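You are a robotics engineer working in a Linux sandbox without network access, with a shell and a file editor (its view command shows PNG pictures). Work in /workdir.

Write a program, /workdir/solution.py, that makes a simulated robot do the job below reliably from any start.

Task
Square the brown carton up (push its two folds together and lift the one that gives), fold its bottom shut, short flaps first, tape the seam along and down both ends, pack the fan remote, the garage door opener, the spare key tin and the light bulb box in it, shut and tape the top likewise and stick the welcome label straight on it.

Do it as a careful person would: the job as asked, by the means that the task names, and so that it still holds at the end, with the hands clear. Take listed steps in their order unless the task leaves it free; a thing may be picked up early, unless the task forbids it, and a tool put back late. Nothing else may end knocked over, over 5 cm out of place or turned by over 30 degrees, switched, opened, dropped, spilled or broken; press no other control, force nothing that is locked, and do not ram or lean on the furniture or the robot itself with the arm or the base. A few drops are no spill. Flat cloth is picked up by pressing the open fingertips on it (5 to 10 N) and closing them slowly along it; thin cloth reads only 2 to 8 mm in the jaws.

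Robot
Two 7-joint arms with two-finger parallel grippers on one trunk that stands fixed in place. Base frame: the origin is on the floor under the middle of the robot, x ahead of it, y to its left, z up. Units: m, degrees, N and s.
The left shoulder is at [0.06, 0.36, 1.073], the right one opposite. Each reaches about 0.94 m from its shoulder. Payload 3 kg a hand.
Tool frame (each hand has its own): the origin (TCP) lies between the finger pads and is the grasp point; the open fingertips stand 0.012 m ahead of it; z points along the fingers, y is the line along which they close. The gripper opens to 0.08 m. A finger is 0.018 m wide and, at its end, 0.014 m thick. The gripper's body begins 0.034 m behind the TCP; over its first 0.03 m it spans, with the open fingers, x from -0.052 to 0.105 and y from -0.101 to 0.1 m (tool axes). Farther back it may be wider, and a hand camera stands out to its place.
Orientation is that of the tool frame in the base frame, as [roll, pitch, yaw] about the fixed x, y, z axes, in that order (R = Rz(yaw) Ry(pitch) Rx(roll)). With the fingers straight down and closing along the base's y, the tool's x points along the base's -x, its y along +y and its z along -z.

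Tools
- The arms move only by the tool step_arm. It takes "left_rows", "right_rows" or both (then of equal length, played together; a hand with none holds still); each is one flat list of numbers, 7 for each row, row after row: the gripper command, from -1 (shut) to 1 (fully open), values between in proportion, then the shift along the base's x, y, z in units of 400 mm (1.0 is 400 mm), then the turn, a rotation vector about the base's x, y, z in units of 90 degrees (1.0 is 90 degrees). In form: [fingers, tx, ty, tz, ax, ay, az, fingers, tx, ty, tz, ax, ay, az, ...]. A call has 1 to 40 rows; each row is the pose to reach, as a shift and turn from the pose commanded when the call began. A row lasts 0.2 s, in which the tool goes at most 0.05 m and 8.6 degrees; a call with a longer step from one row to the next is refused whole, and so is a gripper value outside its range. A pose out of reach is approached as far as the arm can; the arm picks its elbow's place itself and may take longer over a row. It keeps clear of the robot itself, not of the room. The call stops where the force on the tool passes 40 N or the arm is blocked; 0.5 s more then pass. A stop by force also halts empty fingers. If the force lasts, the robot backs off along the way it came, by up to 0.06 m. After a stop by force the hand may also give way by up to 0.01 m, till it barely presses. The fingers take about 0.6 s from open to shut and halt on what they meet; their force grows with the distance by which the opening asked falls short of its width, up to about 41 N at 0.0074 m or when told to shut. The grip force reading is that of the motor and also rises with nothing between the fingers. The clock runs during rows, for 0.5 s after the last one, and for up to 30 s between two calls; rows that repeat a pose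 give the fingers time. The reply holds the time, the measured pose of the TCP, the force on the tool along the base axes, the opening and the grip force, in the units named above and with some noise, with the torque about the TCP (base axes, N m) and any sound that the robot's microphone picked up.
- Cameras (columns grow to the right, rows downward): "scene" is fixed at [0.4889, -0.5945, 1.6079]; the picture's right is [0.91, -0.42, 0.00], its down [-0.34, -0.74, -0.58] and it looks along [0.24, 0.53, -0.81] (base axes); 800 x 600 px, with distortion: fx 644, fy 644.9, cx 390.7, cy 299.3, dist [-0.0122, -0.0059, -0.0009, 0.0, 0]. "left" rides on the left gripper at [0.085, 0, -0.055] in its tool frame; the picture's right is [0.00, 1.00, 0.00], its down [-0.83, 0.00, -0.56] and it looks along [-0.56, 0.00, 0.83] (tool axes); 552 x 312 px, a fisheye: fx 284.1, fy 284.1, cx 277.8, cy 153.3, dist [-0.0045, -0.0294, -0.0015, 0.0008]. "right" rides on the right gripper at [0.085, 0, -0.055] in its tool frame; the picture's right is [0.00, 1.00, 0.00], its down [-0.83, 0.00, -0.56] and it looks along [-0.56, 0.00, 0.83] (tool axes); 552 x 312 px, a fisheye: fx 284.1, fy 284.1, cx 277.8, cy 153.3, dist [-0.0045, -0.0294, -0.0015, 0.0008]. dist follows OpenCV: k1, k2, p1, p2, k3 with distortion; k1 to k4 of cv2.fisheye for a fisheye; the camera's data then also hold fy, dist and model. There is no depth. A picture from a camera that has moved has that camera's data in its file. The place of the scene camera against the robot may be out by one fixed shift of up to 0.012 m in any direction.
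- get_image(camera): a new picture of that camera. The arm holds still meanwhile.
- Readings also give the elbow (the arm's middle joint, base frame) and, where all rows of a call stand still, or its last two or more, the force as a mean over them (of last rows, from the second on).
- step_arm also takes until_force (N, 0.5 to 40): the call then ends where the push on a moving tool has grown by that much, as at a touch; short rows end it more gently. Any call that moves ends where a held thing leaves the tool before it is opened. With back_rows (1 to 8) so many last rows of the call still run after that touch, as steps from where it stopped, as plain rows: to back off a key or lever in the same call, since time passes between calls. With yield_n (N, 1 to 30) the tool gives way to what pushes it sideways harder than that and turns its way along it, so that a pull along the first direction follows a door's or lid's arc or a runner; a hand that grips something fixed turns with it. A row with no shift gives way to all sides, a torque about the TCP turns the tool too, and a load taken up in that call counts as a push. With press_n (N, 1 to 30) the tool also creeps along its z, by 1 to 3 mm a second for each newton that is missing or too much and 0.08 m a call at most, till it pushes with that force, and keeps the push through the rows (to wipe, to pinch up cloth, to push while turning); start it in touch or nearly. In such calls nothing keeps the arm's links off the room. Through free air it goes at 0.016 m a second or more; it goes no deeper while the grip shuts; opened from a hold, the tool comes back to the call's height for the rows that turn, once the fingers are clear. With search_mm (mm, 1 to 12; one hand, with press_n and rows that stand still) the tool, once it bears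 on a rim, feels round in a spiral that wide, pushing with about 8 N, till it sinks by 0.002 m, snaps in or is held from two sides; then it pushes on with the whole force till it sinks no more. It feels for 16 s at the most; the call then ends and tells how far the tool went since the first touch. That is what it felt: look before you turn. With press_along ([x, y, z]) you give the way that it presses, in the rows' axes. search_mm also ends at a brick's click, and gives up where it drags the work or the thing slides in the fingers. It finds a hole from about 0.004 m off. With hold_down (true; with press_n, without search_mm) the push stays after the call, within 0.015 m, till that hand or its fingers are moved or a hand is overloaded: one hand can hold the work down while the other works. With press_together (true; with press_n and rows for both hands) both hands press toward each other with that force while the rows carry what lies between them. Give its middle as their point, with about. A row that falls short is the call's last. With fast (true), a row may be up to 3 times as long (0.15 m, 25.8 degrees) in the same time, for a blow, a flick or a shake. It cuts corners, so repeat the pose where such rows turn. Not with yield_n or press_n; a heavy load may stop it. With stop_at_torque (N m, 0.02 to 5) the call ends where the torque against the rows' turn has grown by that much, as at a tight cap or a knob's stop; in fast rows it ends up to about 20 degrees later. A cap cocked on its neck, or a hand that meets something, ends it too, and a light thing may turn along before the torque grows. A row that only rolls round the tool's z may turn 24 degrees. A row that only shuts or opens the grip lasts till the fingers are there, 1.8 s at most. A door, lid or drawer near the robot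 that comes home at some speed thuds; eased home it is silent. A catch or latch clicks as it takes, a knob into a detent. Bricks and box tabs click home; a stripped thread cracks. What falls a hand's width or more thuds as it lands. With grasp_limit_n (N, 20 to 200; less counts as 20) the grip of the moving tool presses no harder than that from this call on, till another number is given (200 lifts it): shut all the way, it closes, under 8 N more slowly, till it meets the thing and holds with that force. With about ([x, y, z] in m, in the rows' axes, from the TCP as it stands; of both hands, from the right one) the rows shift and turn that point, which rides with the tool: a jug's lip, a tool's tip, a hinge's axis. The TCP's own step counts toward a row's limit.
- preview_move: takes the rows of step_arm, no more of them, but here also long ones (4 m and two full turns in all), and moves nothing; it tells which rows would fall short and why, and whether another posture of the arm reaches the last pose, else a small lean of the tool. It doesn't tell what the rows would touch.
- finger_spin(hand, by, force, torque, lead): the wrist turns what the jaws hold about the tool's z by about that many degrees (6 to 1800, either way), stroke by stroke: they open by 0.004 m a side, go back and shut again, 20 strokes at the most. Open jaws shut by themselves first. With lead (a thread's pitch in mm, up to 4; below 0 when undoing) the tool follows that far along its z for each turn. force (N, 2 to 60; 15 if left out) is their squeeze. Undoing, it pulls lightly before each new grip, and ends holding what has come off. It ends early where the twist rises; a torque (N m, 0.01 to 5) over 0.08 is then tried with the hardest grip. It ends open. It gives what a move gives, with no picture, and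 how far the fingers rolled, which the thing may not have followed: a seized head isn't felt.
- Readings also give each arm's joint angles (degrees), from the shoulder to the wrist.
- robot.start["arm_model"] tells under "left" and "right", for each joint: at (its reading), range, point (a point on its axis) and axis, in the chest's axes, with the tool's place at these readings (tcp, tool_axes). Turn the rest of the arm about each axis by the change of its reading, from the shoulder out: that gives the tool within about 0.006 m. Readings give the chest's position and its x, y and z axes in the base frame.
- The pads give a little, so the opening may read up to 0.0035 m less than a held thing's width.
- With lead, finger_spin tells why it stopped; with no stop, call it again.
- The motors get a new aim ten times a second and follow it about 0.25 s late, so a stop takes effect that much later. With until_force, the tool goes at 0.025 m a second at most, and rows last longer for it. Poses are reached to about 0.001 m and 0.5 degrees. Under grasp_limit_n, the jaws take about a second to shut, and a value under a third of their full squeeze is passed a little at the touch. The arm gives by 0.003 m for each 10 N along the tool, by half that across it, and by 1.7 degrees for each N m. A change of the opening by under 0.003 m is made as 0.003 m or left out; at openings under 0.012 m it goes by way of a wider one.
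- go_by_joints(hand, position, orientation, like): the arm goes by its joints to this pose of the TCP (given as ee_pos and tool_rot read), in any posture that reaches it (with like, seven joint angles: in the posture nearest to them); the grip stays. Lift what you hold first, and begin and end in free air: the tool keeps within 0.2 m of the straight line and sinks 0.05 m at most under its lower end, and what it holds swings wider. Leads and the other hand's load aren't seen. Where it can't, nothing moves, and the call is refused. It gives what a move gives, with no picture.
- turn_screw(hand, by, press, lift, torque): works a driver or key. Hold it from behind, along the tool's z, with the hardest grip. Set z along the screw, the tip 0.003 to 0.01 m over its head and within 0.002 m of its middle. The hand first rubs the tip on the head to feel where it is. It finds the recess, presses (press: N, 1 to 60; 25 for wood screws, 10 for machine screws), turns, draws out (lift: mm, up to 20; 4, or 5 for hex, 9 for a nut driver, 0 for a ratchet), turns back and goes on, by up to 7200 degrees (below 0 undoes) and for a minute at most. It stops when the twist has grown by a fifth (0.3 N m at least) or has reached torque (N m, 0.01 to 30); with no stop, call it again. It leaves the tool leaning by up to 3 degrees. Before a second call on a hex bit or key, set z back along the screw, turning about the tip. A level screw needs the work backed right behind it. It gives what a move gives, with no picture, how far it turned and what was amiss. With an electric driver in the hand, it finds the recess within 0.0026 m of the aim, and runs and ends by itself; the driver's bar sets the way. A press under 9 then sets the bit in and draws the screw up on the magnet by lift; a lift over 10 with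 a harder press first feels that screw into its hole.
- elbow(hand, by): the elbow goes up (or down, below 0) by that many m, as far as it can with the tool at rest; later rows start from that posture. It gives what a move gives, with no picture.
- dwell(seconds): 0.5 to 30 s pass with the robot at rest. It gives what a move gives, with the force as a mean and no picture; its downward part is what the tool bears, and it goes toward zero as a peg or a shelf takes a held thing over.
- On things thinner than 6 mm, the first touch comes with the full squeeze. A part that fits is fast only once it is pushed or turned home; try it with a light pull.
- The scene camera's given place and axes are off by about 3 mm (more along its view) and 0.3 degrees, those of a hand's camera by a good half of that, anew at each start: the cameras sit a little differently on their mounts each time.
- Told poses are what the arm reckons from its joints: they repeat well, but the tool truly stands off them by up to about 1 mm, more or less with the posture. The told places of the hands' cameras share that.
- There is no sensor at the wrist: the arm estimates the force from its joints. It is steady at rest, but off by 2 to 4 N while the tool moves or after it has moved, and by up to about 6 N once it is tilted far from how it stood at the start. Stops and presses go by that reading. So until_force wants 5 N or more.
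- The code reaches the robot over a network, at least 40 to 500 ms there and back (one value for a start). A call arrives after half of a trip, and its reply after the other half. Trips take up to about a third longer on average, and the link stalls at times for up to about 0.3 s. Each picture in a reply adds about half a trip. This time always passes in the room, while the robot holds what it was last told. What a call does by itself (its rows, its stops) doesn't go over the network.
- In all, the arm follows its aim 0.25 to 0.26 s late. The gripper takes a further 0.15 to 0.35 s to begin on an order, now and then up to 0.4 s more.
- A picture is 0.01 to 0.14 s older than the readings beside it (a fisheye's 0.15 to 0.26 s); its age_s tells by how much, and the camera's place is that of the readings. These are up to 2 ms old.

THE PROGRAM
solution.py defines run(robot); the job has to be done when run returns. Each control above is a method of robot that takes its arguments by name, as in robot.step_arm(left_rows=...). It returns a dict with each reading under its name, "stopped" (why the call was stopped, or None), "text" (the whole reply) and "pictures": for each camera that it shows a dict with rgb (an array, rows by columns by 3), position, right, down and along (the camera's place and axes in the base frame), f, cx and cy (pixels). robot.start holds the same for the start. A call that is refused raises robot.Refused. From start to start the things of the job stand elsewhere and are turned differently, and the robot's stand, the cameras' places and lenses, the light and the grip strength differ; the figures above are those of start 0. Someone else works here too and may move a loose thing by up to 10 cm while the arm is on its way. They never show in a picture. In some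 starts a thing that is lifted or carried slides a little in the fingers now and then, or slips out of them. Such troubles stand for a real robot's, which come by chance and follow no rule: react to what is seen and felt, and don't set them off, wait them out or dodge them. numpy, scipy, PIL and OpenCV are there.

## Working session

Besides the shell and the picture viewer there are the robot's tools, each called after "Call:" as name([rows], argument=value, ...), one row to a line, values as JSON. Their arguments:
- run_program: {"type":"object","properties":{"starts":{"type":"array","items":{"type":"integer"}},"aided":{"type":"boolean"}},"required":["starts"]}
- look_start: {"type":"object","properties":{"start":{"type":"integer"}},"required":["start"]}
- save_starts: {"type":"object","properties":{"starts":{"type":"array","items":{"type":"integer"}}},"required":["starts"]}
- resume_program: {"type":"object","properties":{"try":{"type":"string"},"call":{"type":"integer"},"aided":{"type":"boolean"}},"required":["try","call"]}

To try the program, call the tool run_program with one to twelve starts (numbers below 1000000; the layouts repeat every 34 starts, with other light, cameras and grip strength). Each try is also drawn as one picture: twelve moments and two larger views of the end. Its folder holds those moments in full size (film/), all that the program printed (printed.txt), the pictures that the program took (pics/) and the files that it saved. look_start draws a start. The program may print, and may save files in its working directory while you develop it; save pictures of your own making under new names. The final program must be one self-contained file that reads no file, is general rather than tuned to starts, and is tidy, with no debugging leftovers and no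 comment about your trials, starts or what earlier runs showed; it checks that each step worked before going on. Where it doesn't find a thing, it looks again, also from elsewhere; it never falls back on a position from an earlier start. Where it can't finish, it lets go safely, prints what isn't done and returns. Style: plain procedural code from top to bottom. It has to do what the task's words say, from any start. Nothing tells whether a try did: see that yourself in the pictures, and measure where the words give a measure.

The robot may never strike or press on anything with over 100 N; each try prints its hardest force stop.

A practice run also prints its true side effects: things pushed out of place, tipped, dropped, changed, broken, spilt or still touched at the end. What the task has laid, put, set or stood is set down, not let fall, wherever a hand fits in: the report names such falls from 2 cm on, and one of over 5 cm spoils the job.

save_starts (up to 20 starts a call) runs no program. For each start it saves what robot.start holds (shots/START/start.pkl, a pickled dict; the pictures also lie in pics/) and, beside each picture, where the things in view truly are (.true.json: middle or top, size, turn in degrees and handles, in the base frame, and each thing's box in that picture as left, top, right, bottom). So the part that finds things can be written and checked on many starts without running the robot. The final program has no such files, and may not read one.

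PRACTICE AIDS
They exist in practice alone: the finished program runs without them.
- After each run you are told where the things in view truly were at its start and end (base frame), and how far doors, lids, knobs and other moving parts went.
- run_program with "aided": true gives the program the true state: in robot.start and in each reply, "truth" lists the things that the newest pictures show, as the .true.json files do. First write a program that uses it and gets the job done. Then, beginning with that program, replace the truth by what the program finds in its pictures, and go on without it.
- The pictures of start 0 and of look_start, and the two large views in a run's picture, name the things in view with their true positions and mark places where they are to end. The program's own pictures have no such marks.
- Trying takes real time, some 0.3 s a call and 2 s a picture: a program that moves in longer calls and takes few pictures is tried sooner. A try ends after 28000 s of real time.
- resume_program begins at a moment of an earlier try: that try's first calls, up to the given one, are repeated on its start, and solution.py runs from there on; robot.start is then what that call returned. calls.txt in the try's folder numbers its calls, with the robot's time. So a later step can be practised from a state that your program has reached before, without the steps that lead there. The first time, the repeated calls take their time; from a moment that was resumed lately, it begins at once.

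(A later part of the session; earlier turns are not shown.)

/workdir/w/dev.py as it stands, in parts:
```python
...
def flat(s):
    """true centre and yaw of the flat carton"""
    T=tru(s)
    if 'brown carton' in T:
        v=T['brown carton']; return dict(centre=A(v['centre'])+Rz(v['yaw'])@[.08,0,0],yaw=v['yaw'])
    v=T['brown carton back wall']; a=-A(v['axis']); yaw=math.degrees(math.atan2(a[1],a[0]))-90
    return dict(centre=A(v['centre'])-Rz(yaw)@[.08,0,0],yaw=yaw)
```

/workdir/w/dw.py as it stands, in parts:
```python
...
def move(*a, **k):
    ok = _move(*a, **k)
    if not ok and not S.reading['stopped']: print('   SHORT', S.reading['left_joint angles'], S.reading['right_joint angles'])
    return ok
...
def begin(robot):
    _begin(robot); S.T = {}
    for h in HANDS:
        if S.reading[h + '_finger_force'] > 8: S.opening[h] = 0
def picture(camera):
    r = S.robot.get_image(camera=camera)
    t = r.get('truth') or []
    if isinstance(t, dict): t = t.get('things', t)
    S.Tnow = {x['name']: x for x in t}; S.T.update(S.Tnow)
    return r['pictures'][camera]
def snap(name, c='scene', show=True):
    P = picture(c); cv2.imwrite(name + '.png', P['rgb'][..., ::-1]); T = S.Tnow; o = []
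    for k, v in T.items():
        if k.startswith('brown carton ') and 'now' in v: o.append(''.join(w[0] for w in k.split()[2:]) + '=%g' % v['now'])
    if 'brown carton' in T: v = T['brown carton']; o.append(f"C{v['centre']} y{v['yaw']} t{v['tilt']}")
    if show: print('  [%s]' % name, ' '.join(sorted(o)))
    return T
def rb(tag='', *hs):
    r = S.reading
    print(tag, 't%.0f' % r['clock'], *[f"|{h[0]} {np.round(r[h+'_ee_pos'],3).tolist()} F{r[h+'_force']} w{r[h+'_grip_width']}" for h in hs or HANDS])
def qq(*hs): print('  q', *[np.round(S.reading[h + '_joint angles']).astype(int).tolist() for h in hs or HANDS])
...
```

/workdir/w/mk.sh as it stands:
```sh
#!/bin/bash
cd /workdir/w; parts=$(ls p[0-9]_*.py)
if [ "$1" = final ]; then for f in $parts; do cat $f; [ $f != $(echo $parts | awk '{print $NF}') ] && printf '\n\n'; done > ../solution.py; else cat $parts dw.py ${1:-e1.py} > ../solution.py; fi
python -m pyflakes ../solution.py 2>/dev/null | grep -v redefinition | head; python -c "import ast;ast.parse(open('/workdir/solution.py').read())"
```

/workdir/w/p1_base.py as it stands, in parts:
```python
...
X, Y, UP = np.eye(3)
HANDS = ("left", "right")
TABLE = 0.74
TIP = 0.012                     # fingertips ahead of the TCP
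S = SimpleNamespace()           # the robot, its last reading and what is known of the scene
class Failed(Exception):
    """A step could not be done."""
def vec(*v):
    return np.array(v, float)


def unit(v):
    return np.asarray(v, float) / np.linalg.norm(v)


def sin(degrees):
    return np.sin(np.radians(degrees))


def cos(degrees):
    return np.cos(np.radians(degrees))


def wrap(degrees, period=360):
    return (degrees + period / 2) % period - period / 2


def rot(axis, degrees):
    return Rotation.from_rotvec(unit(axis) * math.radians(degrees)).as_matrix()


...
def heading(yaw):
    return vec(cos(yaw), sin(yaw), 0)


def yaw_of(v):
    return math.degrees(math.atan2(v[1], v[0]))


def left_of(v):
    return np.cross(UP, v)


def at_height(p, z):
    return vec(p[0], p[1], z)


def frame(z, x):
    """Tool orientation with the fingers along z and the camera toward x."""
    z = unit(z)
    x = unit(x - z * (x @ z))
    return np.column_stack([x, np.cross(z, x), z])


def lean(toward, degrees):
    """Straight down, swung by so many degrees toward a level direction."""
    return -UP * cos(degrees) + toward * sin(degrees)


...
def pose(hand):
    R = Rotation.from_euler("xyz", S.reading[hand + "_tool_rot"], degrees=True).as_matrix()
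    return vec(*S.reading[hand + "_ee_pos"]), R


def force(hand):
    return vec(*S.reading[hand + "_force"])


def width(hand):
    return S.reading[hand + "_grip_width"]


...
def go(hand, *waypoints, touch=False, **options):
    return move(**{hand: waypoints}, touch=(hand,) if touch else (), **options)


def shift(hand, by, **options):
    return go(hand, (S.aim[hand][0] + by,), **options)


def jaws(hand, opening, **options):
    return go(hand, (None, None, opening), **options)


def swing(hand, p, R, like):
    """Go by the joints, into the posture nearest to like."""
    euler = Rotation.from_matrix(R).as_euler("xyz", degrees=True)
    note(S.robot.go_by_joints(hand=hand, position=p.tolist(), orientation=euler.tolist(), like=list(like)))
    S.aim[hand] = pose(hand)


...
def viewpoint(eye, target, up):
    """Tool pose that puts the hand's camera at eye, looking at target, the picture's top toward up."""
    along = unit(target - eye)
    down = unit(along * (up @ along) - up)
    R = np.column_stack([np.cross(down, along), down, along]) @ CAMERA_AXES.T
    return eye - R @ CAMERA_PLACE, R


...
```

View /workdir/w/t.png

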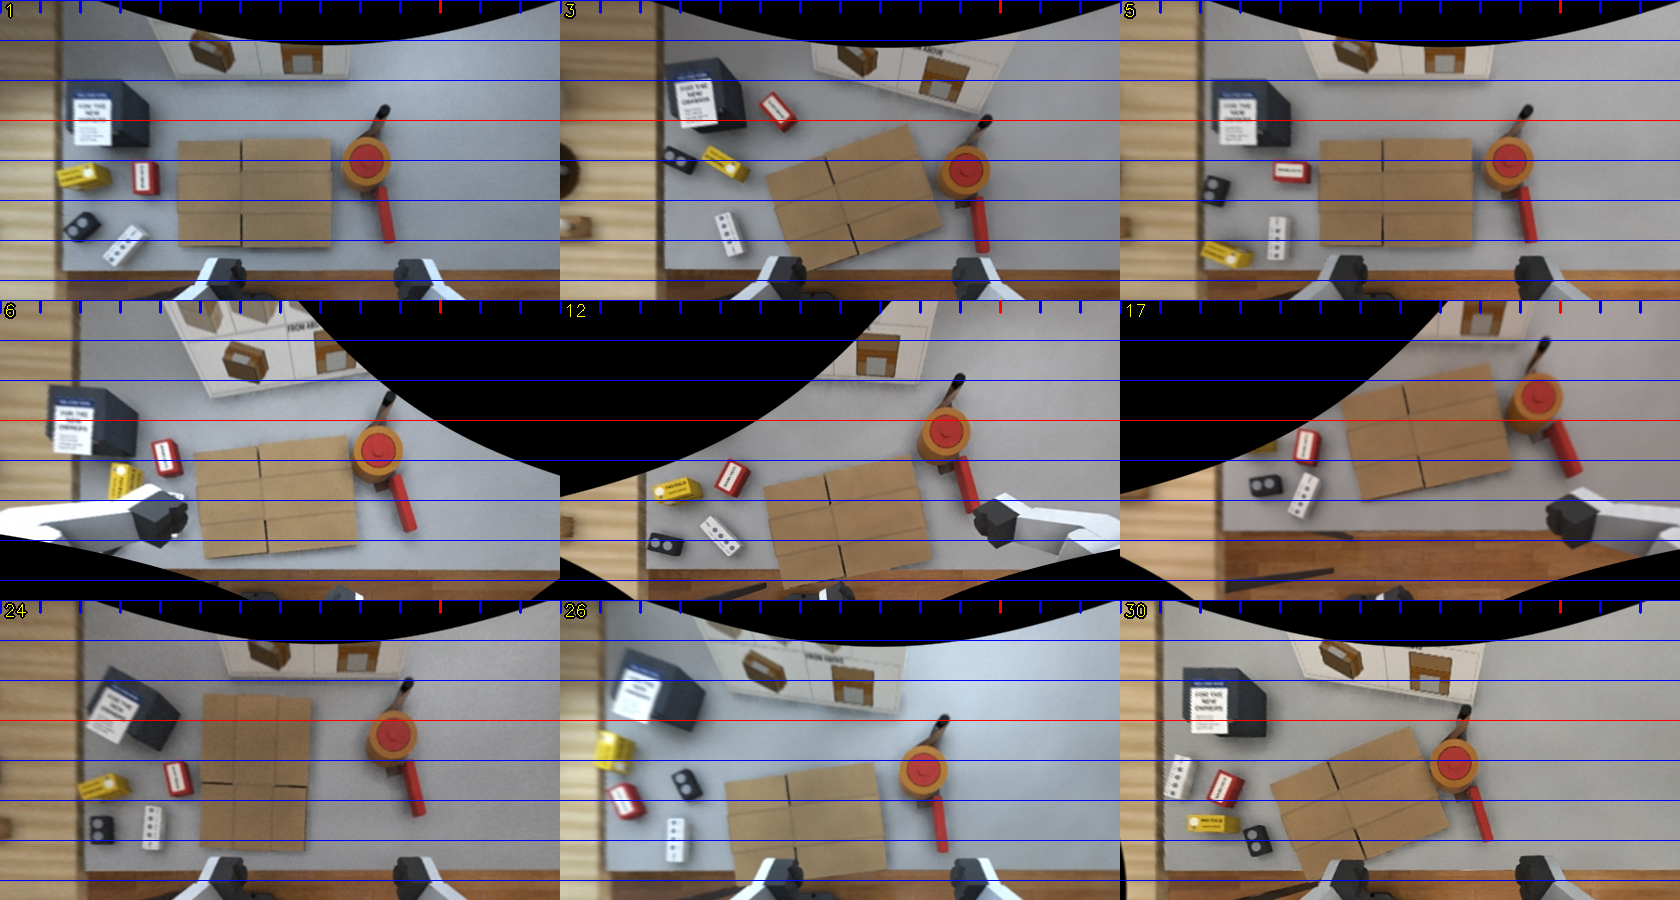

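```bash
cd /workdir; sed -n '/^def run/,$p' runs/017_start19/solution.py; cat runs/017_start19/printed.txt | cut -c1-200; echo; sed -n '/^def run/,$p' runs/039_start19/solution.py | head -14; echo; sed -n '/^def run/,$p' runs/008_start19/solution.py; cut -c1-170 runs/008_start19/printed.txt | head -30
```

```text
def run(robot):
    init(robot); brief()
    C=A([0.600,-0.1955,0]); e=Rz(-84)@[1,0,0]; n=-np.cross(UP,e)
    sd={'left':e,'right':-e}
    def fp(f,r,back=0,up=0):
        o={}
        for h,s in sd.items():
            p,R,g=flap_pose(C-s*0.112+UP*0.918,s,n,f,r); o[h]=(p-s*back+UP*up,R,g)
        return o
    def mv(L,**kw): return path(left=[o['left'] for o in L],right=[o['right'] for o in L],**kw)
    mv([{h:(S.cmd[h][0]-s*0.04+UP*0.03,None,None) for h,s in sd.items()}])
    mv([fp(0,0.06,0.08,0.04),fp(0,0.06,0.02)]); brief('pre'); snap('s0','right')
    rr=lambda f: np.interp(f,[0,90,140],[0.06,0.04,0.033])
    for fm in (60,100,120,135):
        mv([fp(f,rr(f)) for f in np.arange(10,fm+1,10 if fm!=135 else 12.5)],step=0.01,hold=1); brief(fm); snap(f'a{fm}','right')
        mv([fp(f,rr(f)) for f in np.arange(fm-15,-1,-15)],step=0.02); brief('back'); snap(f'b{fm}','right')
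    mv([fp(0,0.06,0.06,0.06)]); snap('s1')
 t90 |l [0.621, -0.004, 1.037] F[-2.9, -3.3, 2.2] w0.04 |r [0.662, -0.378, 1.037] F[-3.5, 1.8, 0.3] w0.04
pre t97 |l [0.594, -0.041, 0.988] F[-0.3, -0.3, 0.5] w0.0 |r [0.626, -0.348, 0.988] F[-1.3, -0.4, 1.4] w0.0
  [s0] C[0.519, -0.205, 0.871] y-84.0 t90 bbf=0 btf=0 bw=89.2 fbf=0.1 ftf=0.9 lbf=0 ltf=0 lw=90.8 rbf=-0 rtf=-0 rw=90.8
60 t100 |l [0.602, -0.115, 0.957] F[-1.3, 0.7, 7.7] w0.0 |r [0.619, -0.274, 0.957] F[-0.2, 0.4, 8.5] w0.0
  [a60] C[0.519, -0.2, 0.871] y-85.0 t90 bbf=0 btf=0.1 bw=91.9 fbf=0.1 ftf=0.9 lbf=55.2 ltf=0 lw=88.1 rbf=55.7 rtf=-0 rw=88.1
back t102 |l [0.596, -0.061, 0.987] F[-1.3, -1.6, 2.3] w0.0 |r [0.624, -0.328, 0.988] F[-1.3, 0.8, -0.8] w0.0
  [b60] C[0.519, -0.199, 0.871] y-84.0 t90 bbf=0 btf=0.2 bw=92.2 fbf=0.1 ftf=0.9 lbf=25.8 ltf=0 lw=87.8 rbf=25.9 rtf=-0 rw=87.8
100 t106 |l [0.602, -0.119, 0.938] F[-0.1, -6.2, 8.3] w0.0 |r [0.618, -0.27, 0.937] F[-0.6, 4.5, 6.1] w0.0
  [a100] C[0.519, -0.199, 0.871] y-85.0 t90 bbf=0 btf=0.2 bw=92.1 fbf=0.1 ftf=1.1 lbf=87.8 ltf=0 lw=87.9 rbf=92.2 rtf=-0 rw=87.9
back t108 |l [0.598, -0.072, 0.987] F[-0.6, -1.2, 3.5] w0.0 |r [0.623, -0.316, 0.988] F[-0.8, 0.9, 2.2] w0.0
  [b100] C[0.519, -0.199, 0.871] y-85.0 t90 bbf=0 btf=0.4 bw=92.2 fbf=0.1 ftf=0.9 lbf=43.9 ltf=0 lw=87.8 rbf=46.5 rtf=-0 rw=87.8
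120 t112 |l [0.602, -0.117, 0.927] F[-2.0, -3.8, 6.1] w0.0 |r [0.618, -0.272, 0.926] F[-1.2, 3.6, 6.6] w0.0
  [a120] C[0.52, -0.199, 0.871] y-85.0 t90 bbf=0 btf=0.4 bw=92.3 fbf=0.1 ftf=1 lbf=110 ltf=0 lw=87.7 rbf=112.3 rtf=-0 rw=87.7
back t115 |l [0.596, -0.061, 0.988] F[-1.3, -2.3, 2.7] w0.0 |r [0.624, -0.328, 0.987] F[-1.0, 0.7, 0.7] w0.0
  [b120] C[0.52, -0.199, 0.871] y-85.0 t90 bbf=0 btf=0.4 bw=92.3 fbf=0.1 ftf=1 lbf=56.3 ltf=0 lw=87.7 rbf=57.8 rtf=-0 rw=87.7
135 t119 |l [0.602, -0.114, 0.921] F[-0.2, -1.8, 8.2] w0.0 |r [0.619, -0.276, 0.92] F[0.5, 0.3, 10.5] w0.0
  [a135] C[0.52, -0.198, 0.871] y-85.0 t90 bbf=0 btf=0.8 bw=92.2 fbf=0.1 ftf=0.6 lbf=123.6 ltf=0 lw=87.8 rbf=127.2 rtf=-0 rw=87.8
back t121 |l [0.596, -0.061, 0.988] F[-1.0, -1.8, 1.8] w0.0 |r [0.624, -0.328, 0.988] F[-0.7, 0.4, -1.3] w0.0
  [b135] C[0.519, -0.198, 0.871] y-85.0 t90 bbf=0 btf=0.3 bw=92.3 fbf=0.1 ftf=1.1 lbf=64.1 ltf=0 lw=87.7 rbf=66.2 rtf=-0 rw=87.7
  [s1] C[0.519, -0.198, 0.871] y-85.0 t90 bbf=0 bw=92.3 fbf=0.1 lbf=64.1 ltf=0 lw=87.7 rbf=66.2 rtf=-0 rw=87.7

def run(robot):
    init(robot)
    G=A([0.691,-0.54,0.769])+[0,-0.1,0]; Q=Rz(-2); gr=G+Q@[-0.04,-0.0175,0]
    path(left=[([0.5,0.1,1.05],DOWN,None)],right=[(S.cmd['right'][0]+[0.02,-0.05,0.1],None,None)])
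    joints('right',gr+UP*0.22,Q@DOWN,[8.6,-17.8,7.9,147.7,3.2,50,14])
    go('right',gr+UP*0.01); go('right',gr,step=0.004,hold=1); rb('gun'); go('right',g=0.5); go('right',gr+UP*0.25); print(snap('g','right').get('red tape gun'))
    C=A([0.6206,-0.1965,0]); e=Rz(1)@[1,0,0]; m=np.cross(UP,e)
    roll(C-e*0.04+UP*0.894,0.08325,m,-45,0.894,0.66); T=snap('a'); T=snap('b','left'); print(T.get('brown carton'))
    roll(A([0.66-0.055,C[1],0.894]),0.08325,m,-90,0.825,0.64); T=snap('c'); T=snap('d','left'); print(T.get('brown carton'),T.get('brown carton inside'))
    for k,v in T.items():
        if 'top flap' in k or 'wall' in k: print(k,v['centre'],v['pivot'])

def run(robot):
    init(robot)
    c=A([0.635,-0.122,TZ]); yw=math.radians(-83)
    e=A([math.cos(yw),math.sin(yw),0]); a=np.cross(UP,e)
    arc=lambda t:0.16*(e*math.cos(math.radians(t))+UP*math.sin(math.radians(t)))
    p0=S.cmd['right'][0]-arc(7.4)
    pl=S.cmd['left'][0]
    def P(t): return p0+arc(t)+e*np.interp(t,[7.4,30],[0,0.012])
    for t0,t1 in((7.4,20),(20,40),(40,55),(55,70),(70,85),(85,100)):
        path(right=[(P(t),None,None) for t in np.linspace(t0,t1,6)[1:]]); brief(t1); snap(f's{t1}')
    p=S.cmd['right'][0]
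    go('right',p+e*0.02,step=0.005); brief(); snap('t1')
    go('right',p+e*0.05,step=0.005); brief(); snap('t2')
    go('right',p+e*0.05+UP*0.08,step=0.01); brief(); snap('t3')
20 t38 |l [0.62, -0.008, 0.753] F[-0.8, 10.4, 2.3] w0.04 |r [0.667, -0.393, 0.804] F[-1.1, -10.0, 2.1] w0.04
  [s20] C[0.635, -0.126, 0.742] y-83.0 t0 bbf=0 btf=0 bw=158.9 fbf=0 ftf=0 lbf=0 ltf=0 lw=21.1 rbf=-0 rtf=-0 rw=21.1
40 t40 |l [0.619, -0.01, 0.753] F[-0.2, 4.7, -1.1] w0.04 |r [0.664, -0.369, 0.853] F[-1.2, -8.4, 0.7] w0.04
  [s40] C[0.635, -0.129, 0.742] y-83.0 t0 bbf=0 bw=138.8 ftf=0 lbf=0 ltf=0 lw=41.2 rbf=-0 rtf=-0 rw=41.2
55 t41 |l [0.62, -0.009, 0.756] F[-2.4, 11.3, 5.8] w0.04 |r [0.66, -0.341, 0.88] F[2.2, -12.7, -1.6] w0.04
  [s55] C[0.635, -0.131, 0.742] y-83.0 t0 bbf=0 btf=0 bw=124.2 fbf=0 ftf=0 lbf=0 ltf=0 lw=55.9 rbf=-0 rtf=-0 rw=55.9
70 t43 |l [0.624, -0.004, 0.762] F[-3.9, 24.1, 16.7] w0.04 |r [0.656, -0.308, 0.903] F[2.0, -20.2, 6.1] w0.04
  [s70] C[0.64, -0.144, 0.742] y-84.0 t0 bbf=0 btf=0 bw=105.3 fbf=0 lbf=0 ltf=0 lw=74.7 rbf=-0 rtf=-0 rw=74.7
85 t45 |l [0.622, -0.004, 0.753] F[-3.7, 21.6, -0.9] w0.04 |r [0.651, -0.269, 0.91] F[1.5, -23.8, 3.9] w0.04
  [s85] C[0.642, -0.184, 0.743] y-84.0 t1 bbf=0 btf=0 bw=76.2 fbf=0.1 ftf=0.1 lbf=0 ltf=0 lw=103.8 rbf=-0 rtf=-0 rw=103.8
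   stopped: stopped in row 5 (right hand): the force on the tool passed its limit at 41 N (the readings are from after the stop); the commanded pose is now the measured o
100 t46 |l [0.623, 0.002, 0.756] F[-0.5, 3.8, 2.9] w0.04 |r [0.65, -0.254, 0.912] F[-1.7, -3.3, 1.1] w0.04
  [s100] C[0.642, -0.176, 0.742] y-84.0 t0 bbf=0 btf=0 bw=74.5 fbf=0.1 ftf=0.1 lbf=0 ltf=0 lw=105.5 rbf=-0 rtf=-0 rw=105.5
 t48 |l [0.623, 0.002, 0.753] F[-0.7, -0.3, 1.8] w0.04 |r [0.652, -0.271, 0.914] F[-3.0, 1.8, 8.8] w0.04
  [t1] C[0.642, -0.177, 0.742] y-84.0 t0 bbf=0 btf=0 bw=81.2 fbf=0.1 ftf=0.1 lbf=0 ltf=0 lw=98.8 rbf=-0 rtf=-0 rw=98.8
 t50 |l [0.623, 0.002, 0.753] F[-0.6, -0.3, 1.7] w0.04 |r [0.656, -0.301, 0.916] F[-5.8, 1.1, 12.3] w0.04
  [t2] C[0.642, -0.177, 0.742] y-84.0 t0 bbf=0 btf=0 bw=92.4 fbf=0.1 ftf=0.1 lbf=0 ltf=0 lw=87.6 rbf=-0 rtf=-0 rw=87.6
 t52 |l [0.623, 0.002, 0.753] F[-0.9, -0.5, 1.8] w0.04 |r [0.656, -0.302, 0.99] F[-0.9, 0.5, -2.7] w0.04
  [t3] C[0.639, -0.15, 0.742] y-84.0 t0 bbf=0 btf=0 bw=134.8 fbf=0.1 ftf=0.1 lbf=0 ltf=0 lw=45.2 rbf=-0 rtf=-0 rw=45.2
```

```bash
cd /workdir/w; cat > p3_carton.py <<'E'
# ---------------------------------------------------------------- hands

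SHOULDER = {"left": vec(0.06, 0.36, 1.073), "right": vec(0.06, -0.36, 1.073)}
SIDE = {"left": 1, "right": -1}
UPRIGHT_POSTURE = {"left": (25, 5, 5, 120, 0, 60, 0), "right": (25, 5, 5, 120, 0, 60, 0)}
POINTING_POSTURE = (60, 35, 10, 110, -112, 85, -45)
TAPING_POSTURE = (-10, 35, 10, 90, 80, 90, 60)


def need(condition, trouble):
    if not condition:
        raise Failed(trouble)


def wrist_for(hand, p, camera):
    """The last joint's angle with the fingers down at p and the camera toward the given direction."""
    return wrap(SIDE[hand] * (yaw_of(camera) - 180 - yaw_of(p - SHOULDER[hand])) + 45) - 45


def easier(hand, p, axis):
    """Of the two directions of an axis, the one for the camera that is farther from the wrist's stops."""
    return min((axis, -axis), key=lambda camera: abs(wrist_for(hand, p, camera) + 45))


def way_to(hand, p, R, height):
    """Waypoints for a roughly downward hand to a pose, over the given height, the wrist turning its free way."""
    p0, R0 = S.aim[hand]
    high = max(height, min(p0[2], p[2]))
    a, b = at_height(p0, max(high, p0[2])), at_height(p, max(high, p[2]))
    twist = SIDE[hand] * (wrist_for(hand, b, R[:, 0]) - wrist_for(hand, a, R0[:, 0]))
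    twist += yaw_of(b - SHOULDER[hand]) - yaw_of(a - SHOULDER[hand])
    middle = [((a + b) / 2, rot(UP, twist / 2) @ R0)] if abs(twist) > 120 else []
    return [(a, R0), *middle, (b, R), (p, R)]


def reach(hand, p, R, height=1.05, opening=None):
    """Bring a roughly downward hand to a pose through free air."""
    way = way_to(hand, p, R, height)
    way[1] += (opening,)
    if not go(hand, *way):
        shift(hand, UP * max(0.0, height - pose(hand)[0][2]))
        swing(hand, at_height(p, max(height, p[2])), R, (*UPRIGHT_POSTURE[hand][:6], wrist_for(hand, p, R[:, 0])))
        need(go(hand, (p, R, opening)), f"the {hand} hand can't get to its place")


def press(hand, newtons, along, *waypoints, hold=8, **options):
    return go(hand, *(waypoints or [(None,)]), press_n=newtons, press_along=along.tolist(), hold=hold, **options)


def watch_pose(hand, centre):
    """Where a hand waits, with its camera on the carton."""
    eye = at_height(centre, 1.22) + vec(-0.19, 0.31 * SIDE[hand], 0)
    return viewpoint(eye, at_height(centre, 0.88), -UP)


def stand_back(centre, hands=HANDS):
    """Raise the hands to where they watch the carton, each in its upright posture."""
    ways = {}
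    for hand in hands:
        p, R = watch_pose(hand, centre)
        ways[hand] = [*way_to(hand, p, R, 1.08)[:-1], (p, R, 0.08)]
    move(**ways)
    for hand in hands:
        p, R = watch_pose(hand, centre)
        like = (*UPRIGHT_POSTURE[hand][:6], wrist_for(hand, p, R[:, 0]))
        if np.abs(vec(*S.reading[hand + "_joint angles"]) - like).max() > 75 or np.linalg.norm(pose(hand)[0] - p) > 0.02:
            swing(hand, p, R, like)


# ---------------------------------------------------------------- tape gun

GUN_HEIGHT = 0.769
GUN_GRIP = (-0.04, -0.0175)     # on the handle, along and across the gun from its middle
ROLLER = vec(-0.1825, -0.0335, 0)   # in the tool frame
ROLLER_RADIUS = 0.012


def gun_grip(centre, nose):
    return at_height(centre, GUN_HEIGHT) + nose * GUN_GRIP[0] + left_of(nose) * GUN_GRIP[1], frame(-UP, -nose)


def take_gun():
    for _ in range(4):
        p, R = gun_grip(*S.gun)
        reach("right", p + UP * 0.15, R, opening=0.08)
        S.gun = see_gun()
        p, R = gun_grip(*S.gun)
        if go("right", (p + UP * 0.06, R, 0.06), (p, R), step=0.02):
            jaws("right", 0)
            if 0.018 < width("right") < 0.026 and shift("right", UP * 0.06, step=0.015):
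                return
        jaws("right", 0.06)
    raise Failed("the tape gun can't be gripped")


def put_gun(centre, nose):
    p, R = gun_grip(centre, nose)
    go("right", (at_height(p, S.aim["right"][0][2]), R), (p + UP * 0.012, R))
    go("right", (p,), step=0.004, hold=1)
    jaws("right", 0.06)
    shift("right", UP * 0.1)
    S.gun = centre, nose


# ---------------------------------------------------------------- squaring

FLAT_SPOT = vec(0.60, -0.38, 0)
WORK_SPOT = vec(0.61, -0.24, 0)
PACK_SPOT = vec(0.61, -0.38, 0)
GUN_SPOT = vec(0.66, -0.80, 0)


def fetch_flat():
    """Slide the flat carton under the fingertips to its spot, its folds to the left and right."""
    for _ in range(4):
        reach("right", *viewpoint(at_height(S.flat[0], 1.15) - X * 0.14, at_height(S.flat[0], TABLE), -X), opening=0.08)
        centre, along = S.flat = see_flat()
        turn = wrap(-90 - yaw_of(along))
        if np.linalg.norm(centre - FLAT_SPOT) < 0.02 and abs(turn) < 5:
            return
        R = frame(-UP, -left_of(along))
        reach("right", at_height(centre + along * 0.03, 0.775), R, height=0.9, opening=0.08)
        press("right", 10, -UP)
        z = S.aim["right"][0][2]
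        way = [(at_height(FLAT_SPOT + rot(UP, t) @ along * 0.03, z), rot(UP, t) @ R) for t in np.linspace(0, turn, 4)]
        press("right", 10, -UP, *way, hold=1, step=0.01, turn=4)
        shift("right", UP * 0.04, step=0.01)
        S.flat = FLAT_SPOT, -Y
    raise Failed("the flat carton won't slide into place")


def square_up():
    """Push the folds together, lift the right one and take the walls well past square, as they spring back."""
    centre, along = S.flat
    fold, hinge = centre - along * 0.19, centre + along * 0.03
    stop = at_height(fold - along * 0.011, TABLE + TIP + 0.0015)

    def lifter(angle, gap, tilt=15):
        R = frame(lean(-along, tilt), -left_of(along))
        corner = at_height(hinge, 0.7435) + 0.16 * (along * cos(angle) + UP * sin(angle))
        outward = along * cos(tilt) - UP * sin(tilt)
        return corner + along * gap - UP * 0.004 - outward * 0.03 - R[:, 2] * TIP, R, 0.06

    def backstop(angle):
        return (stop - along * max(0.0, 0.043 - 0.055 * cos(angle) / sin(angle)),)

    R = frame(-UP, -along)
    reach("left", stop - along * 0.012 + UP * 0.06, R, height=0.95, opening=0.04)
    reach("right", lifter(2, 0.012)[0] + UP * 0.06, lifter(2, 0)[1], height=0.9, opening=0.06)
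    move([(stop - along * 0.012,), (stop,)], [lifter(2, 0.012), lifter(2, 0.004)], step=0.01, hold=1)
    rb('down'); snap('q0', 'right')
    for gap in (-0.002, -0.006, -0.010, -0.014):
        go("right", lifter(2, gap), step=0.003, hold=1, touch=True); rb(gap)
    for a0, a1 in ((2, 15), (15, 35), (35, 55), (55, 75), (75, 90), (90, 100)):
        angles = np.linspace(a0, a1, 5)[1:]
        move([backstop(a) for a in angles],
             [lifter(a, np.interp(a, [5, 30], [-0.014, -0.004])) for a in angles], step=0.008, touch=HANDS)
        rb(a1); snap(f'q{a1}', 'right')
E
cat >> dw.py <<'E'
def keep(tag, cam):
    P = picture(cam); S.nk = getattr(S, 'nk', 0) + 1
    Q = {k: v for k, v in P.items() if k != 'rgb'}; Q['png'] = cv2.imencode('.png', P['rgb'][..., ::-1])[1]
    Q.update(truth=S.Tnow, tag=tag, cam=cam, opening=width(cam) if cam != 'scene' else 0, poses={h: pose(h) for h in HANDS})
    pickle.dump(Q, open('v%03d_%s_%s.pkl' % (S.nk, tag.replace(' ', '-'), cam), 'wb')); return S.Tnow
def flat_true(T):
    if 'brown carton' in T:
        v = T['brown carton']; e = heading(v['yaw']); return at_height(v['centre'], 0) + e * .08, e
    v = T['brown carton back wall']; e = -left_of(-vec(*v['axis'])); return at_height(v['centre'], 0) - e * .08, unit(e)
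def see_flat(): return flat_true(keep('flat', 'right'))
def see_gun():
    v = keep('gun', 'right')['red tape gun']; return at_height(v['centre'], 0), heading(v['yaw'])
def survey():
    move(left=[(*viewpoint(vec(.44, .08, 1.2), vec(.63, .08, TABLE), -X), .08)], right=[(*viewpoint(vec(.44, -.42, 1.2), vec(.65, -.42, TABLE), -X), .08)]); qq()
    keep('survey', 'left'); keep('survey', 'right'); keep('survey', 'scene')
    S.flat = flat_true(S.T); v = S.T['red tape gun']; S.gun = at_height(v['centre'], 0), heading(v['yaw'])
    S.items = {n: (at_height(S.T[n]['centre'], 0), heading(S.T[n]['yaw'])) for n in ('fan remote', 'garage door opener', 'spare key tin', 'light bulb box')}
    v = S.T['welcome label']; S.label = at_height(v['centre'], 0), heading(v['yaw'] + 90)
E
cat > e1.py <<'E'
def run(robot):
    begin(robot); survey()
    take_gun(); rb('gun'); print(S.gun); put_gun(GUN_SPOT,X)
    fetch_flat(); print(S.flat); rb('flat'); qq()
    square_up()
E
./mk.sh
```

```text
(no output)
```

Call:
run_program(starts=[2], aided=true)

```text
start 2: the program ran to its end; ended at 66 s after 41 calls; force stops 2, the hardest at 47 N; side effects: ho carton right is still touched; ho carton left is still touched; ho carton back is still touched; picture: runs/048_start2/film.png
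truly, at the start (base frame, m): brown carton middle [0.665, -0.216, 0.742], turned -78.0 degrees; fan remote middle [0.522, -0.069, 0.75], turned -178.0 degrees; brown carton inside top [0.621, -0.225, 0.823], turned -78.0 degrees; garage door opener middle [0.482, 0.134, 0.75], turned -131.0 degrees; spare key tin middle [0.53, 0.03, 0.752], turned 79.0 degrees; light bulb box middle [0.679, 0.117, 0.759], turned 123.0 degrees; welcome label middle [0.673, -0.016, 0.815], turned -89.0 degrees; brown carton back bottom flap middle [0.607, -0.391, 0.751], turned to 0.0 degrees (shut 90.0, open 0.0); brown carton front bottom flap middle [0.575, -0.235, 0.742], turned to 0.0 degrees (shut 90.0, open 0.0); brown carton left bottom flap middle [0.573, -0.204, 0.748], turned to 0.0 degrees (shut 90.0, open 0.0); brown carton right bottom flap middle [0.617, -0.42, 0.745], turned to -0.0 degrees (shut 90.0, open 0.0); brown carton back wall middle [0.697, -0.373, 0.751], turned to 178.0 degrees (shut 90.0, open 0.0); brown carton left wall middle [0.659, -0.187, 0.748], turned to 2.0 degrees (shut 90.0, open 0.0); label feeder middle [0.699, -0.016, 0.777], turned -89.0 degrees; brown carton right wall middle [0.703, -0.403, 0.745], turned to 2.0 degrees (shut 90.0, open 0.0)
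truly, at the end (base frame, m): brown carton middle [0.603, -0.23, 0.799], turned -89.0 degrees; fan remote middle [0.522, -0.069, 0.75], turned -178.0 degrees; brown carton inside top [0.558, -0.188, 0.869], turned -89.0 degrees; garage door opener middle [0.482, 0.134, 0.75], turned -131.0 degrees; spare key tin middle [0.53, 0.03, 0.752], turned 79.0 degrees; light bulb box middle [0.679, 0.117, 0.759], turned 123.0 degrees; welcome label middle [0.673, -0.016, 0.815], turned -89.0 degrees; brown carton right wall middle [0.606, -0.39, 0.902], turned to 2.0 degrees (shut 90.0, open 0.0); brown carton back wall middle [0.605, -0.361, 0.892], turned to 178.0 degrees (shut 90.0, open 0.0); brown carton left wall middle [0.603, -0.201, 0.789], turned to 2.0 degrees (shut 90.0, open 0.0); brown carton right top flap middle [0.693, -0.388, 0.902], turned to -0.0 degrees (shut 90.0, open 0.0); brown carton right bottom flap middle [0.519, -0.391, 0.902], turned to -0.0 degrees (shut 90.0, open 0.0); brown carton back top flap middle [0.697, -0.359, 0.892], turned to 0.0 degrees (shut 90.0, open 0.0); brown carton back bottom flap middle [0.514, -0.362, 0.892], turned to 0.0 degrees (shut 90.0, open 0.0); brown carton left bottom flap middle [0.515, -0.202, 0.789], turned to 0.0 degrees (shut 90.0, open 0.0); brown carton left top flap middle [0.69, -0.199, 0.789], turned to 0.0 degrees (shut 90.0, open 0.0)
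truly, parts that move: brown carton back bottom flap turns from 90 (shut) to 0 (open) degrees: 0 at the start, 0 to 0 on the way, 0 at the end; brown carton front bottom flap turns from 90 (shut) to 0 (open) degrees: 0 at the start, 0 to 0.1 on the way, 0.1 at the end; brown carton left bottom flap turns from 90 (shut) to 0 (open) degrees: 0 at the start, 0 to 0 on the way, 0 at the end; brown carton right bottom flap turns from 90 (shut) to 0 (open) degrees: -0 at the start, -0 to -0 on the way, -0 at the end; brown carton back wall turns from 90 (shut) to 0 (open) degrees: 178 at the start, 177.9 to 178 on the way, 178 at the end; brown carton left wall turns from 90 (shut) to 0 (open) degrees: 2 at the start, 2 to 2.1 on the way, 2 at the end; brown carton right wall turns from 90 (shut) to 0 (open) degrees: 2 at the start, 2 to 2.1 on the way, 2 at the end; brown carton right top flap turns from 90 (shut) to 0 (open) degrees: -0 at the start, -0 to -0 on the way, -0 at the end
  q [27, 1, 2, 107, 6, 82, 29] [-5, -12, -2, 121, -1, 80, -6]
gun t11 |l [0.512, 0.08, 1.128] F[1.1, -0.7, -0.4] w0.08 |r [0.637, -0.626, 0.828] F[0.0, 2.1, -6.7] w0.0219
(array([ 0.676, -0.607,  0.   ]), array([0.9994, 0.0349, 0.    ]))
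(array([ 0.6024, -0.381 ,  0.    ]), array([ 0.0175, -0.9998,  0.    ]))
flat t36 |l [0.512, 0.08, 1.128] F[0.1, 0.3, -0.3] w0.08 |r [0.528, -0.38, 1.074] F[1.4, 2.1, -0.1] w0.0798
  q [27, 1, 3, 107, 6, 82, 29] [-5, -5, 3, 121, -1, 78, -2]
down t46 |l [0.599, -0.179, 0.753] F[-0.5, 1.0, 1.7] w0.0398 |r [0.606, -0.549, 0.764] F[-0.1, 2.7, -0.1] w0.0598
  [q0] C[0.601, -0.301, 0.742] y-89.0 t0 bbf=0 btf=0 bw=178 lbf=0 ltf=0 lw=2 rbf=-0 rtf=-0 rw=2
-0.002 t47 |l [0.599, -0.179, 0.753] F[-0.2, 0.9, 2.6] w0.04 |r [0.605, -0.543, 0.764] F[1.2, 3.1, -1.6] w0.0598
-0.006 t49 |l [0.599, -0.179, 0.753] F[-0.3, 1.1, 2.3] w0.04 |r [0.605, -0.54, 0.764] F[2.3, 0.4, -1.6] w0.0605
-0.01 t50 |l [0.6, -0.177, 0.754] F[-0.4, 5.2, 3.3] w0.04 |r [0.605, -0.538, 0.765] F[1.0, -4.2, -1.8] w0.061
-0.014 t51 |l [0.6, -0.176, 0.753] F[-0.3, 9.1, 4.3] w0.04 |r [0.605, -0.537, 0.765] F[1.3, -7.5, -2.4] w0.0616
15 t54 |l [0.6, -0.177, 0.753] F[-0.4, 10.0, 2.5] w0.04 |r [0.605, -0.535, 0.801] F[1.7, -7.2, -1.9] w0.0616
  [q15] C[0.601, -0.294, 0.753] y-89.0 t6 bbf=0 btf=0 bw=178 lbf=0 ltf=0 lw=2 rbf=-0 rtf=-0 rw=2
35 t56 |l [0.601, -0.174, 0.754] F[-0.3, 17.1, 4.6] w0.04 |r [0.605, -0.522, 0.854] F[1.6, -16.6, 3.9] w0.063
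  [q35] C[0.601, -0.29, 0.768] y-89.0 t14 bbf=0 btf=0 bw=178 lbf=0 ltf=0 lw=2 rbf=-0 rtf=-0 rw=2
55 t59 |l [0.599, -0.173, 0.754] F[0.4, 8.7, 3.2] w0.04 |r [0.604, -0.478, 0.893] F[1.2, -10.2, 4.9] w0.0619
  [q55] C[0.601, -0.283, 0.786] y-89.0 t24 bbf=0 btf=0 bw=177.9 lbf=0 ltf=0 lw=2.1 rbf=-0 rtf=-0 rw=2.1
75 t62 |l [0.6, -0.147, 0.754] F[-1.4, 17.0, 4.8] w0.0403 |r [0.604, -0.435, 0.922] F[0.5, -23.7, 11.3] w0.0639
  [q75] C[0.601, -0.252, 0.795] y-89.0 t29 bbf=0 btf=0 bw=178 lbf=0 ltf=0 lw=2 rbf=-0 rtf=-0 rw=2
90 t64 |l [0.599, -0.136, 0.753] F[-0.4, 2.8, 3.7] w0.04 |r [0.604, -0.418, 0.928] F[2.3, 2.7, -1.1] w0.0759
  [q90] C[0.602, -0.241, 0.798] y-89.0 t31 bbf=0 btf=0 bw=178 lbf=0 ltf=0 lw=2 rbf=-0 rtf=-0 rw=2
100 t66 |l [0.601, -0.127, 0.754] F[0.5, -0.1, 1.0] w0.0398 |r [0.607, -0.404, 0.933] F[1.4, 2.2, -1.3] w0.0757
  [q100] C[0.603, -0.232, 0.799] y-89.0 t31 bbf=0 btf=0 bw=178 lbf=0 ltf=0 lw=2 rbf=-0 rtf=-0 rw=2
```

```bash
cd /workdir/w; python - <<'E'
s=open('p3_carton.py').read()
i=s.index("    rb('down')")
s=s[:i]+'''    gap, idle = 0.004, force("left")
    while (idle - force("left")) @ along < 20 and gap > -0.04:
        gap -= 0.004
        go("right", lifter(2, gap), step=0.003, touch=True); rb(round(gap,3))
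    for a0, a1 in ((2, 10), (10, 20), (20, 35), (35, 55), (55, 75), (75, 90), (90, 100)):
        angles = np.linspace(a0, a1, 5)[1:]
        move([backstop(a) for a in angles],
             [lifter(a, np.interp(a, [8, 30], [gap, -0.010])) for a in angles], step=0.008, touch=HANDS)
        rb(a1); snap(f'q{a1}', 'right')
'''
open('p3_carton.py','w').write(s)
E
cat > e1.py <<'E'
def run(robot):
    begin(robot); S.flat=vec(.6024,-.381,0),heading(-89)
    square_up()
E
./mk.sh; grep -n get_image ../runs/048_start2/calls.txt | head -8
```

```text
2:2 1.7 s get_image
3:3 2.0 s get_image
4:4 2.3 s get_image
6:6 5.6 s get_image
15:15 22.6 s get_image
21:21 36.4 s get_image
25:25 46.0 s get_image
31:31 53.7 s get_image
```

Call:
resume_program(try="048_start2", call=20, aided=true)

```text
start 2: the program ran to its end; ended at 70 s after 25 calls; force stops 1, the hardest at 46 N; side effects: ho carton right is still touched; ho carton left is still touched; ho carton back is still touched; picture: runs/049_start2/film.png
truly, at the start (base frame, m): brown carton middle [0.665, -0.216, 0.742], turned -78.0 degrees; fan remote middle [0.522, -0.069, 0.75], turned -178.0 degrees; brown carton inside top [0.621, -0.225, 0.823], turned -78.0 degrees; garage door opener middle [0.482, 0.134, 0.75], turned -131.0 degrees; spare key tin middle [0.53, 0.03, 0.752], turned 79.0 degrees; light bulb box middle [0.679, 0.117, 0.759], turned 123.0 degrees; welcome label middle [0.673, -0.016, 0.815], turned -89.0 degrees; brown carton back bottom flap middle [0.607, -0.391, 0.751], turned to 0.0 degrees (shut 90.0, open 0.0); brown carton front bottom flap middle [0.575, -0.235, 0.742], turned to 0.0 degrees (shut 90.0, open 0.0); brown carton left bottom flap middle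 [0.573, -0.204, 0.748], turned to 0.0 degrees (shut 90.0, open 0.0); brown carton right bottom flap middle [0.617, -0.42, 0.745], turned to -0.0 degrees (shut 90.0, open 0.0); brown carton back wall middle [0.697, -0.373, 0.751], turned to 178.0 degrees (shut 90.0, open 0.0); brown carton left wall middle [0.659, -0.187, 0.748], turned to 2.0 degrees (shut 90.0, open 0.0); label feeder middle [0.699, -0.016, 0.777], turned -89.0 degrees; brown carton right wall middle [0.703, -0.403, 0.745], turned to 2.0 degrees (shut 90.0, open 0.0)
truly, at the end (base frame, m): brown carton middle [0.604, -0.237, 0.781], turned -89.0 degrees; fan remote middle [0.522, -0.069, 0.75], turned -178.0 degrees; brown carton inside top [0.559, -0.208, 0.858], turned -89.0 degrees; garage door opener middle [0.482, 0.134, 0.75], turned -131.0 degrees; spare key tin middle [0.53, 0.03, 0.752], turned 79.0 degrees; light bulb box middle [0.679, 0.117, 0.759], turned 123.0 degrees; welcome label middle [0.673, -0.016, 0.815], turned -89.0 degrees; brown carton right wall middle [0.606, -0.388, 0.886], turned to 31.8 degrees (shut 90.0, open 0.0); brown carton back wall middle [0.605, -0.332, 0.913], turned to 148.3 degrees (shut 90.0, open 0.0); brown carton left wall middle [0.604, -0.18, 0.808], turned to 31.8 degrees (shut 90.0, open 0.0); brown carton right top flap middle [0.693, -0.387, 0.886], turned to -0.1 degrees (shut 90.0, open 0.0); brown carton right bottom flap middle [0.519, -0.389, 0.886], turned to -0.0 degrees (shut 90.0, open 0.0); brown carton back top flap middle [0.697, -0.331, 0.913], turned to 0.0 degrees (shut 90.0, open 0.0); brown carton back bottom flap middle [0.514, -0.333, 0.913], turned to 0.0 degrees (shut 90.0, open 0.0); brown carton left bottom flap middle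 [0.516, -0.181, 0.808], turned to 0.0 degrees (shut 90.0, open 0.0); brown carton left top flap middle [0.691, -0.179, 0.808], turned to 0.0 degrees (shut 90.0, open 0.0)
truly, parts that move: brown carton back bottom flap turns from 90 (shut) to 0 (open) degrees: 0 at the start, 0 to 0 on the way, 0 at the end; brown carton front bottom flap turns from 90 (shut) to 0 (open) degrees: 0 at the start, 0 to 0.1 on the way, 0.1 at the end; brown carton left bottom flap turns from 90 (shut) to 0 (open) degrees: 0 at the start, 0 to 0 on the way, 0 at the end; brown carton right bottom flap turns from 90 (shut) to 0 (open) degrees: -0 at the start, -0 to -0 on the way, -0 at the end; brown carton back wall turns from 90 (shut) to 0 (open) degrees: 178 at the start, 145 to 178 on the way, 148.3 at the end; brown carton left wall turns from 90 (shut) to 0 (open) degrees: 2 at the start, 2 to 35.1 on the way, 31.8 at the end; brown carton right wall turns from 90 (shut) to 0 (open) degrees: 2 at the start, 2 to 35.1 on the way, 31.8 at the end; brown carton right top flap turns from 90 (shut) to 0 (open) degrees: -0 at the start, -0.1 to -0 on the way, -0.1 at the end
0.0 t47 |l [0.599, -0.18, 0.754] F[0.2, 1.0, 2.1] w0.0398 |r [0.605, -0.545, 0.764] F[0.7, 1.1, 0.0] w0.0598
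-0.004 t48 |l [0.599, -0.18, 0.754] F[0.2, 0.8, 1.7] w0.0398 |r [0.605, -0.541, 0.764] F[0.3, 0.4, -0.5] w0.06
-0.008 t49 |l [0.599, -0.178, 0.754] F[-0.7, 3.9, 2.7] w0.04 |r [0.605, -0.539, 0.765] F[-0.3, -3.8, -0.1] w0.0607
-0.012 t50 |l [0.6, -0.177, 0.754] F[-0.5, 7.4, 3.2] w0.04 |r [0.605, -0.538, 0.765] F[-0.4, -6.6, 0.2] w0.0614
-0.016 t51 |l [0.601, -0.176, 0.754] F[-0.5, 10.9, 3.8] w0.04 |r [0.605, -0.536, 0.766] F[1.5, -9.3, -1.3] w0.0621
-0.02 t52 |l [0.601, -0.174, 0.754] F[-1.0, 14.4, 4.6] w0.04 |r [0.605, -0.533, 0.766] F[2.7, -14.2, -2.4] w0.0628
-0.024 t54 |l [0.602, -0.172, 0.754] F[-0.9, 18.5, 5.8] w0.04 |r [0.604, -0.532, 0.766] F[2.1, -17.4, -2.7] w0.0635
-0.028 t55 |l [0.602, -0.171, 0.754] F[-0.7, 22.1, 7.4] w0.04 |r [0.604, -0.529, 0.767] F[3.0, -20.8, -3.0] w0.0642
10 t56 |l [0.601, -0.17, 0.754] F[-0.6, 23.2, 6.9] w0.04 |r [0.604, -0.528, 0.79] F[0.7, -20.4, -0.5] w0.0639
  [q10] C[0.6, -0.288, 0.749] y-89.0 t4 bbf=0 btf=0 bw=177.9 lbf=0 ltf=0 lw=2.1 rbf=-0 rtf=-0 rw=2.1
20 t58 |l [0.601, -0.172, 0.754] F[-0.8, 20.0, 5.2] w0.04 |r [0.605, -0.527, 0.816] F[0.7, -17.2, 0.3] w0.063
  [q20] C[0.6, -0.289, 0.757] y-89.0 t8 bbf=0 btf=0 bw=177.9 lbf=0 ltf=0 lw=2.1 rbf=-0 rtf=-0 rw=2.1
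35 t60 |l [0.601, -0.172, 0.754] F[-0.6, 20.2, 5.5] w0.04 |r [0.604, -0.519, 0.855] F[2.2, -21.2, 3.7] w0.0639
  [q35] C[0.6, -0.287, 0.768] y-89.0 t14 bbf=0 btf=0 bw=177.9 lbf=0 ltf=0 lw=2.1 rbf=-0 rtf=-0 rw=2.1
55 t63 |l [0.598, -0.173, 0.754] F[0.6, 7.9, 4.4] w0.04 |r [0.605, -0.473, 0.893] F[2.6, -9.5, 3.3] w0.0619
  [q55] C[0.601, -0.289, 0.772] y-89.0 t16 bbf=0 btf=0 bw=155.6 lbf=0 ltf=0 lw=24.4 rbf=-0 rtf=-0.1 rw=24.4
75 t66 |l [0.598, -0.15, 0.754] F[0.7, 8.7, 2.7] w0.04 |r [0.603, -0.424, 0.918] F[2.1, -13.0, 7.3] w0.0626
  [q75] C[0.601, -0.264, 0.778] y-89.0 t19 bbf=0 btf=0 bw=149.1 lbf=0 ltf=0 lw=31 rbf=-0 rtf=-0.1 rw=30.9
90 t68 |l [0.601, -0.128, 0.754] F[-2.0, 25.2, 7.7] w0.04 |r [0.604, -0.392, 0.929] F[3.1, -33.4, 12.7] w0.0658
  [q90] C[0.603, -0.243, 0.779] y-89.0 t20 bbf=0 btf=0 bw=145 lbf=0 ltf=0 lw=35.1 rbf=-0 rtf=-0.1 rw=35.1
100 t70 |l [0.603, -0.122, 0.754] F[1.1, 2.9, 0.4] w0.04 |r [0.606, -0.389, 0.93] F[0.9, -0.9, 2.2] w0.0644
  [q100] C[0.604, -0.237, 0.782] y-89.0 t21 bbf=0 btf=0 bw=148.3 lbf=0 ltf=0 lw=31.8 rbf=-0 rtf=-0.1 rw=31.8
```

```bash
cd /workdir/w; python - <<'E'
s=open('p3_carton.py').read()
s=s.replace("def lifter(angle, gap, tilt=15):","def lifter(angle, gap, tilt=6):").replace("- UP * 0.004 - outward * 0.03 - R[:, 2] * TIP, R, 0.06","- UP * 0.003 - outward * 0.039 - R[:, 2] * TIP, R, 0.078").replace("height=0.9, opening=0.06)\n    move","height=0.9, opening=0.078)\n    move")
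s=s.replace("touch=True); rb(round(gap,3))","touch=True)\n    rb(round(gap,3)); print(S.reading['right_tool_rot'],S.reading['left_tool_rot'])")
open('p3_carton.py','w').write(s)
E
./mk.sh
```

```text
(no output)
```

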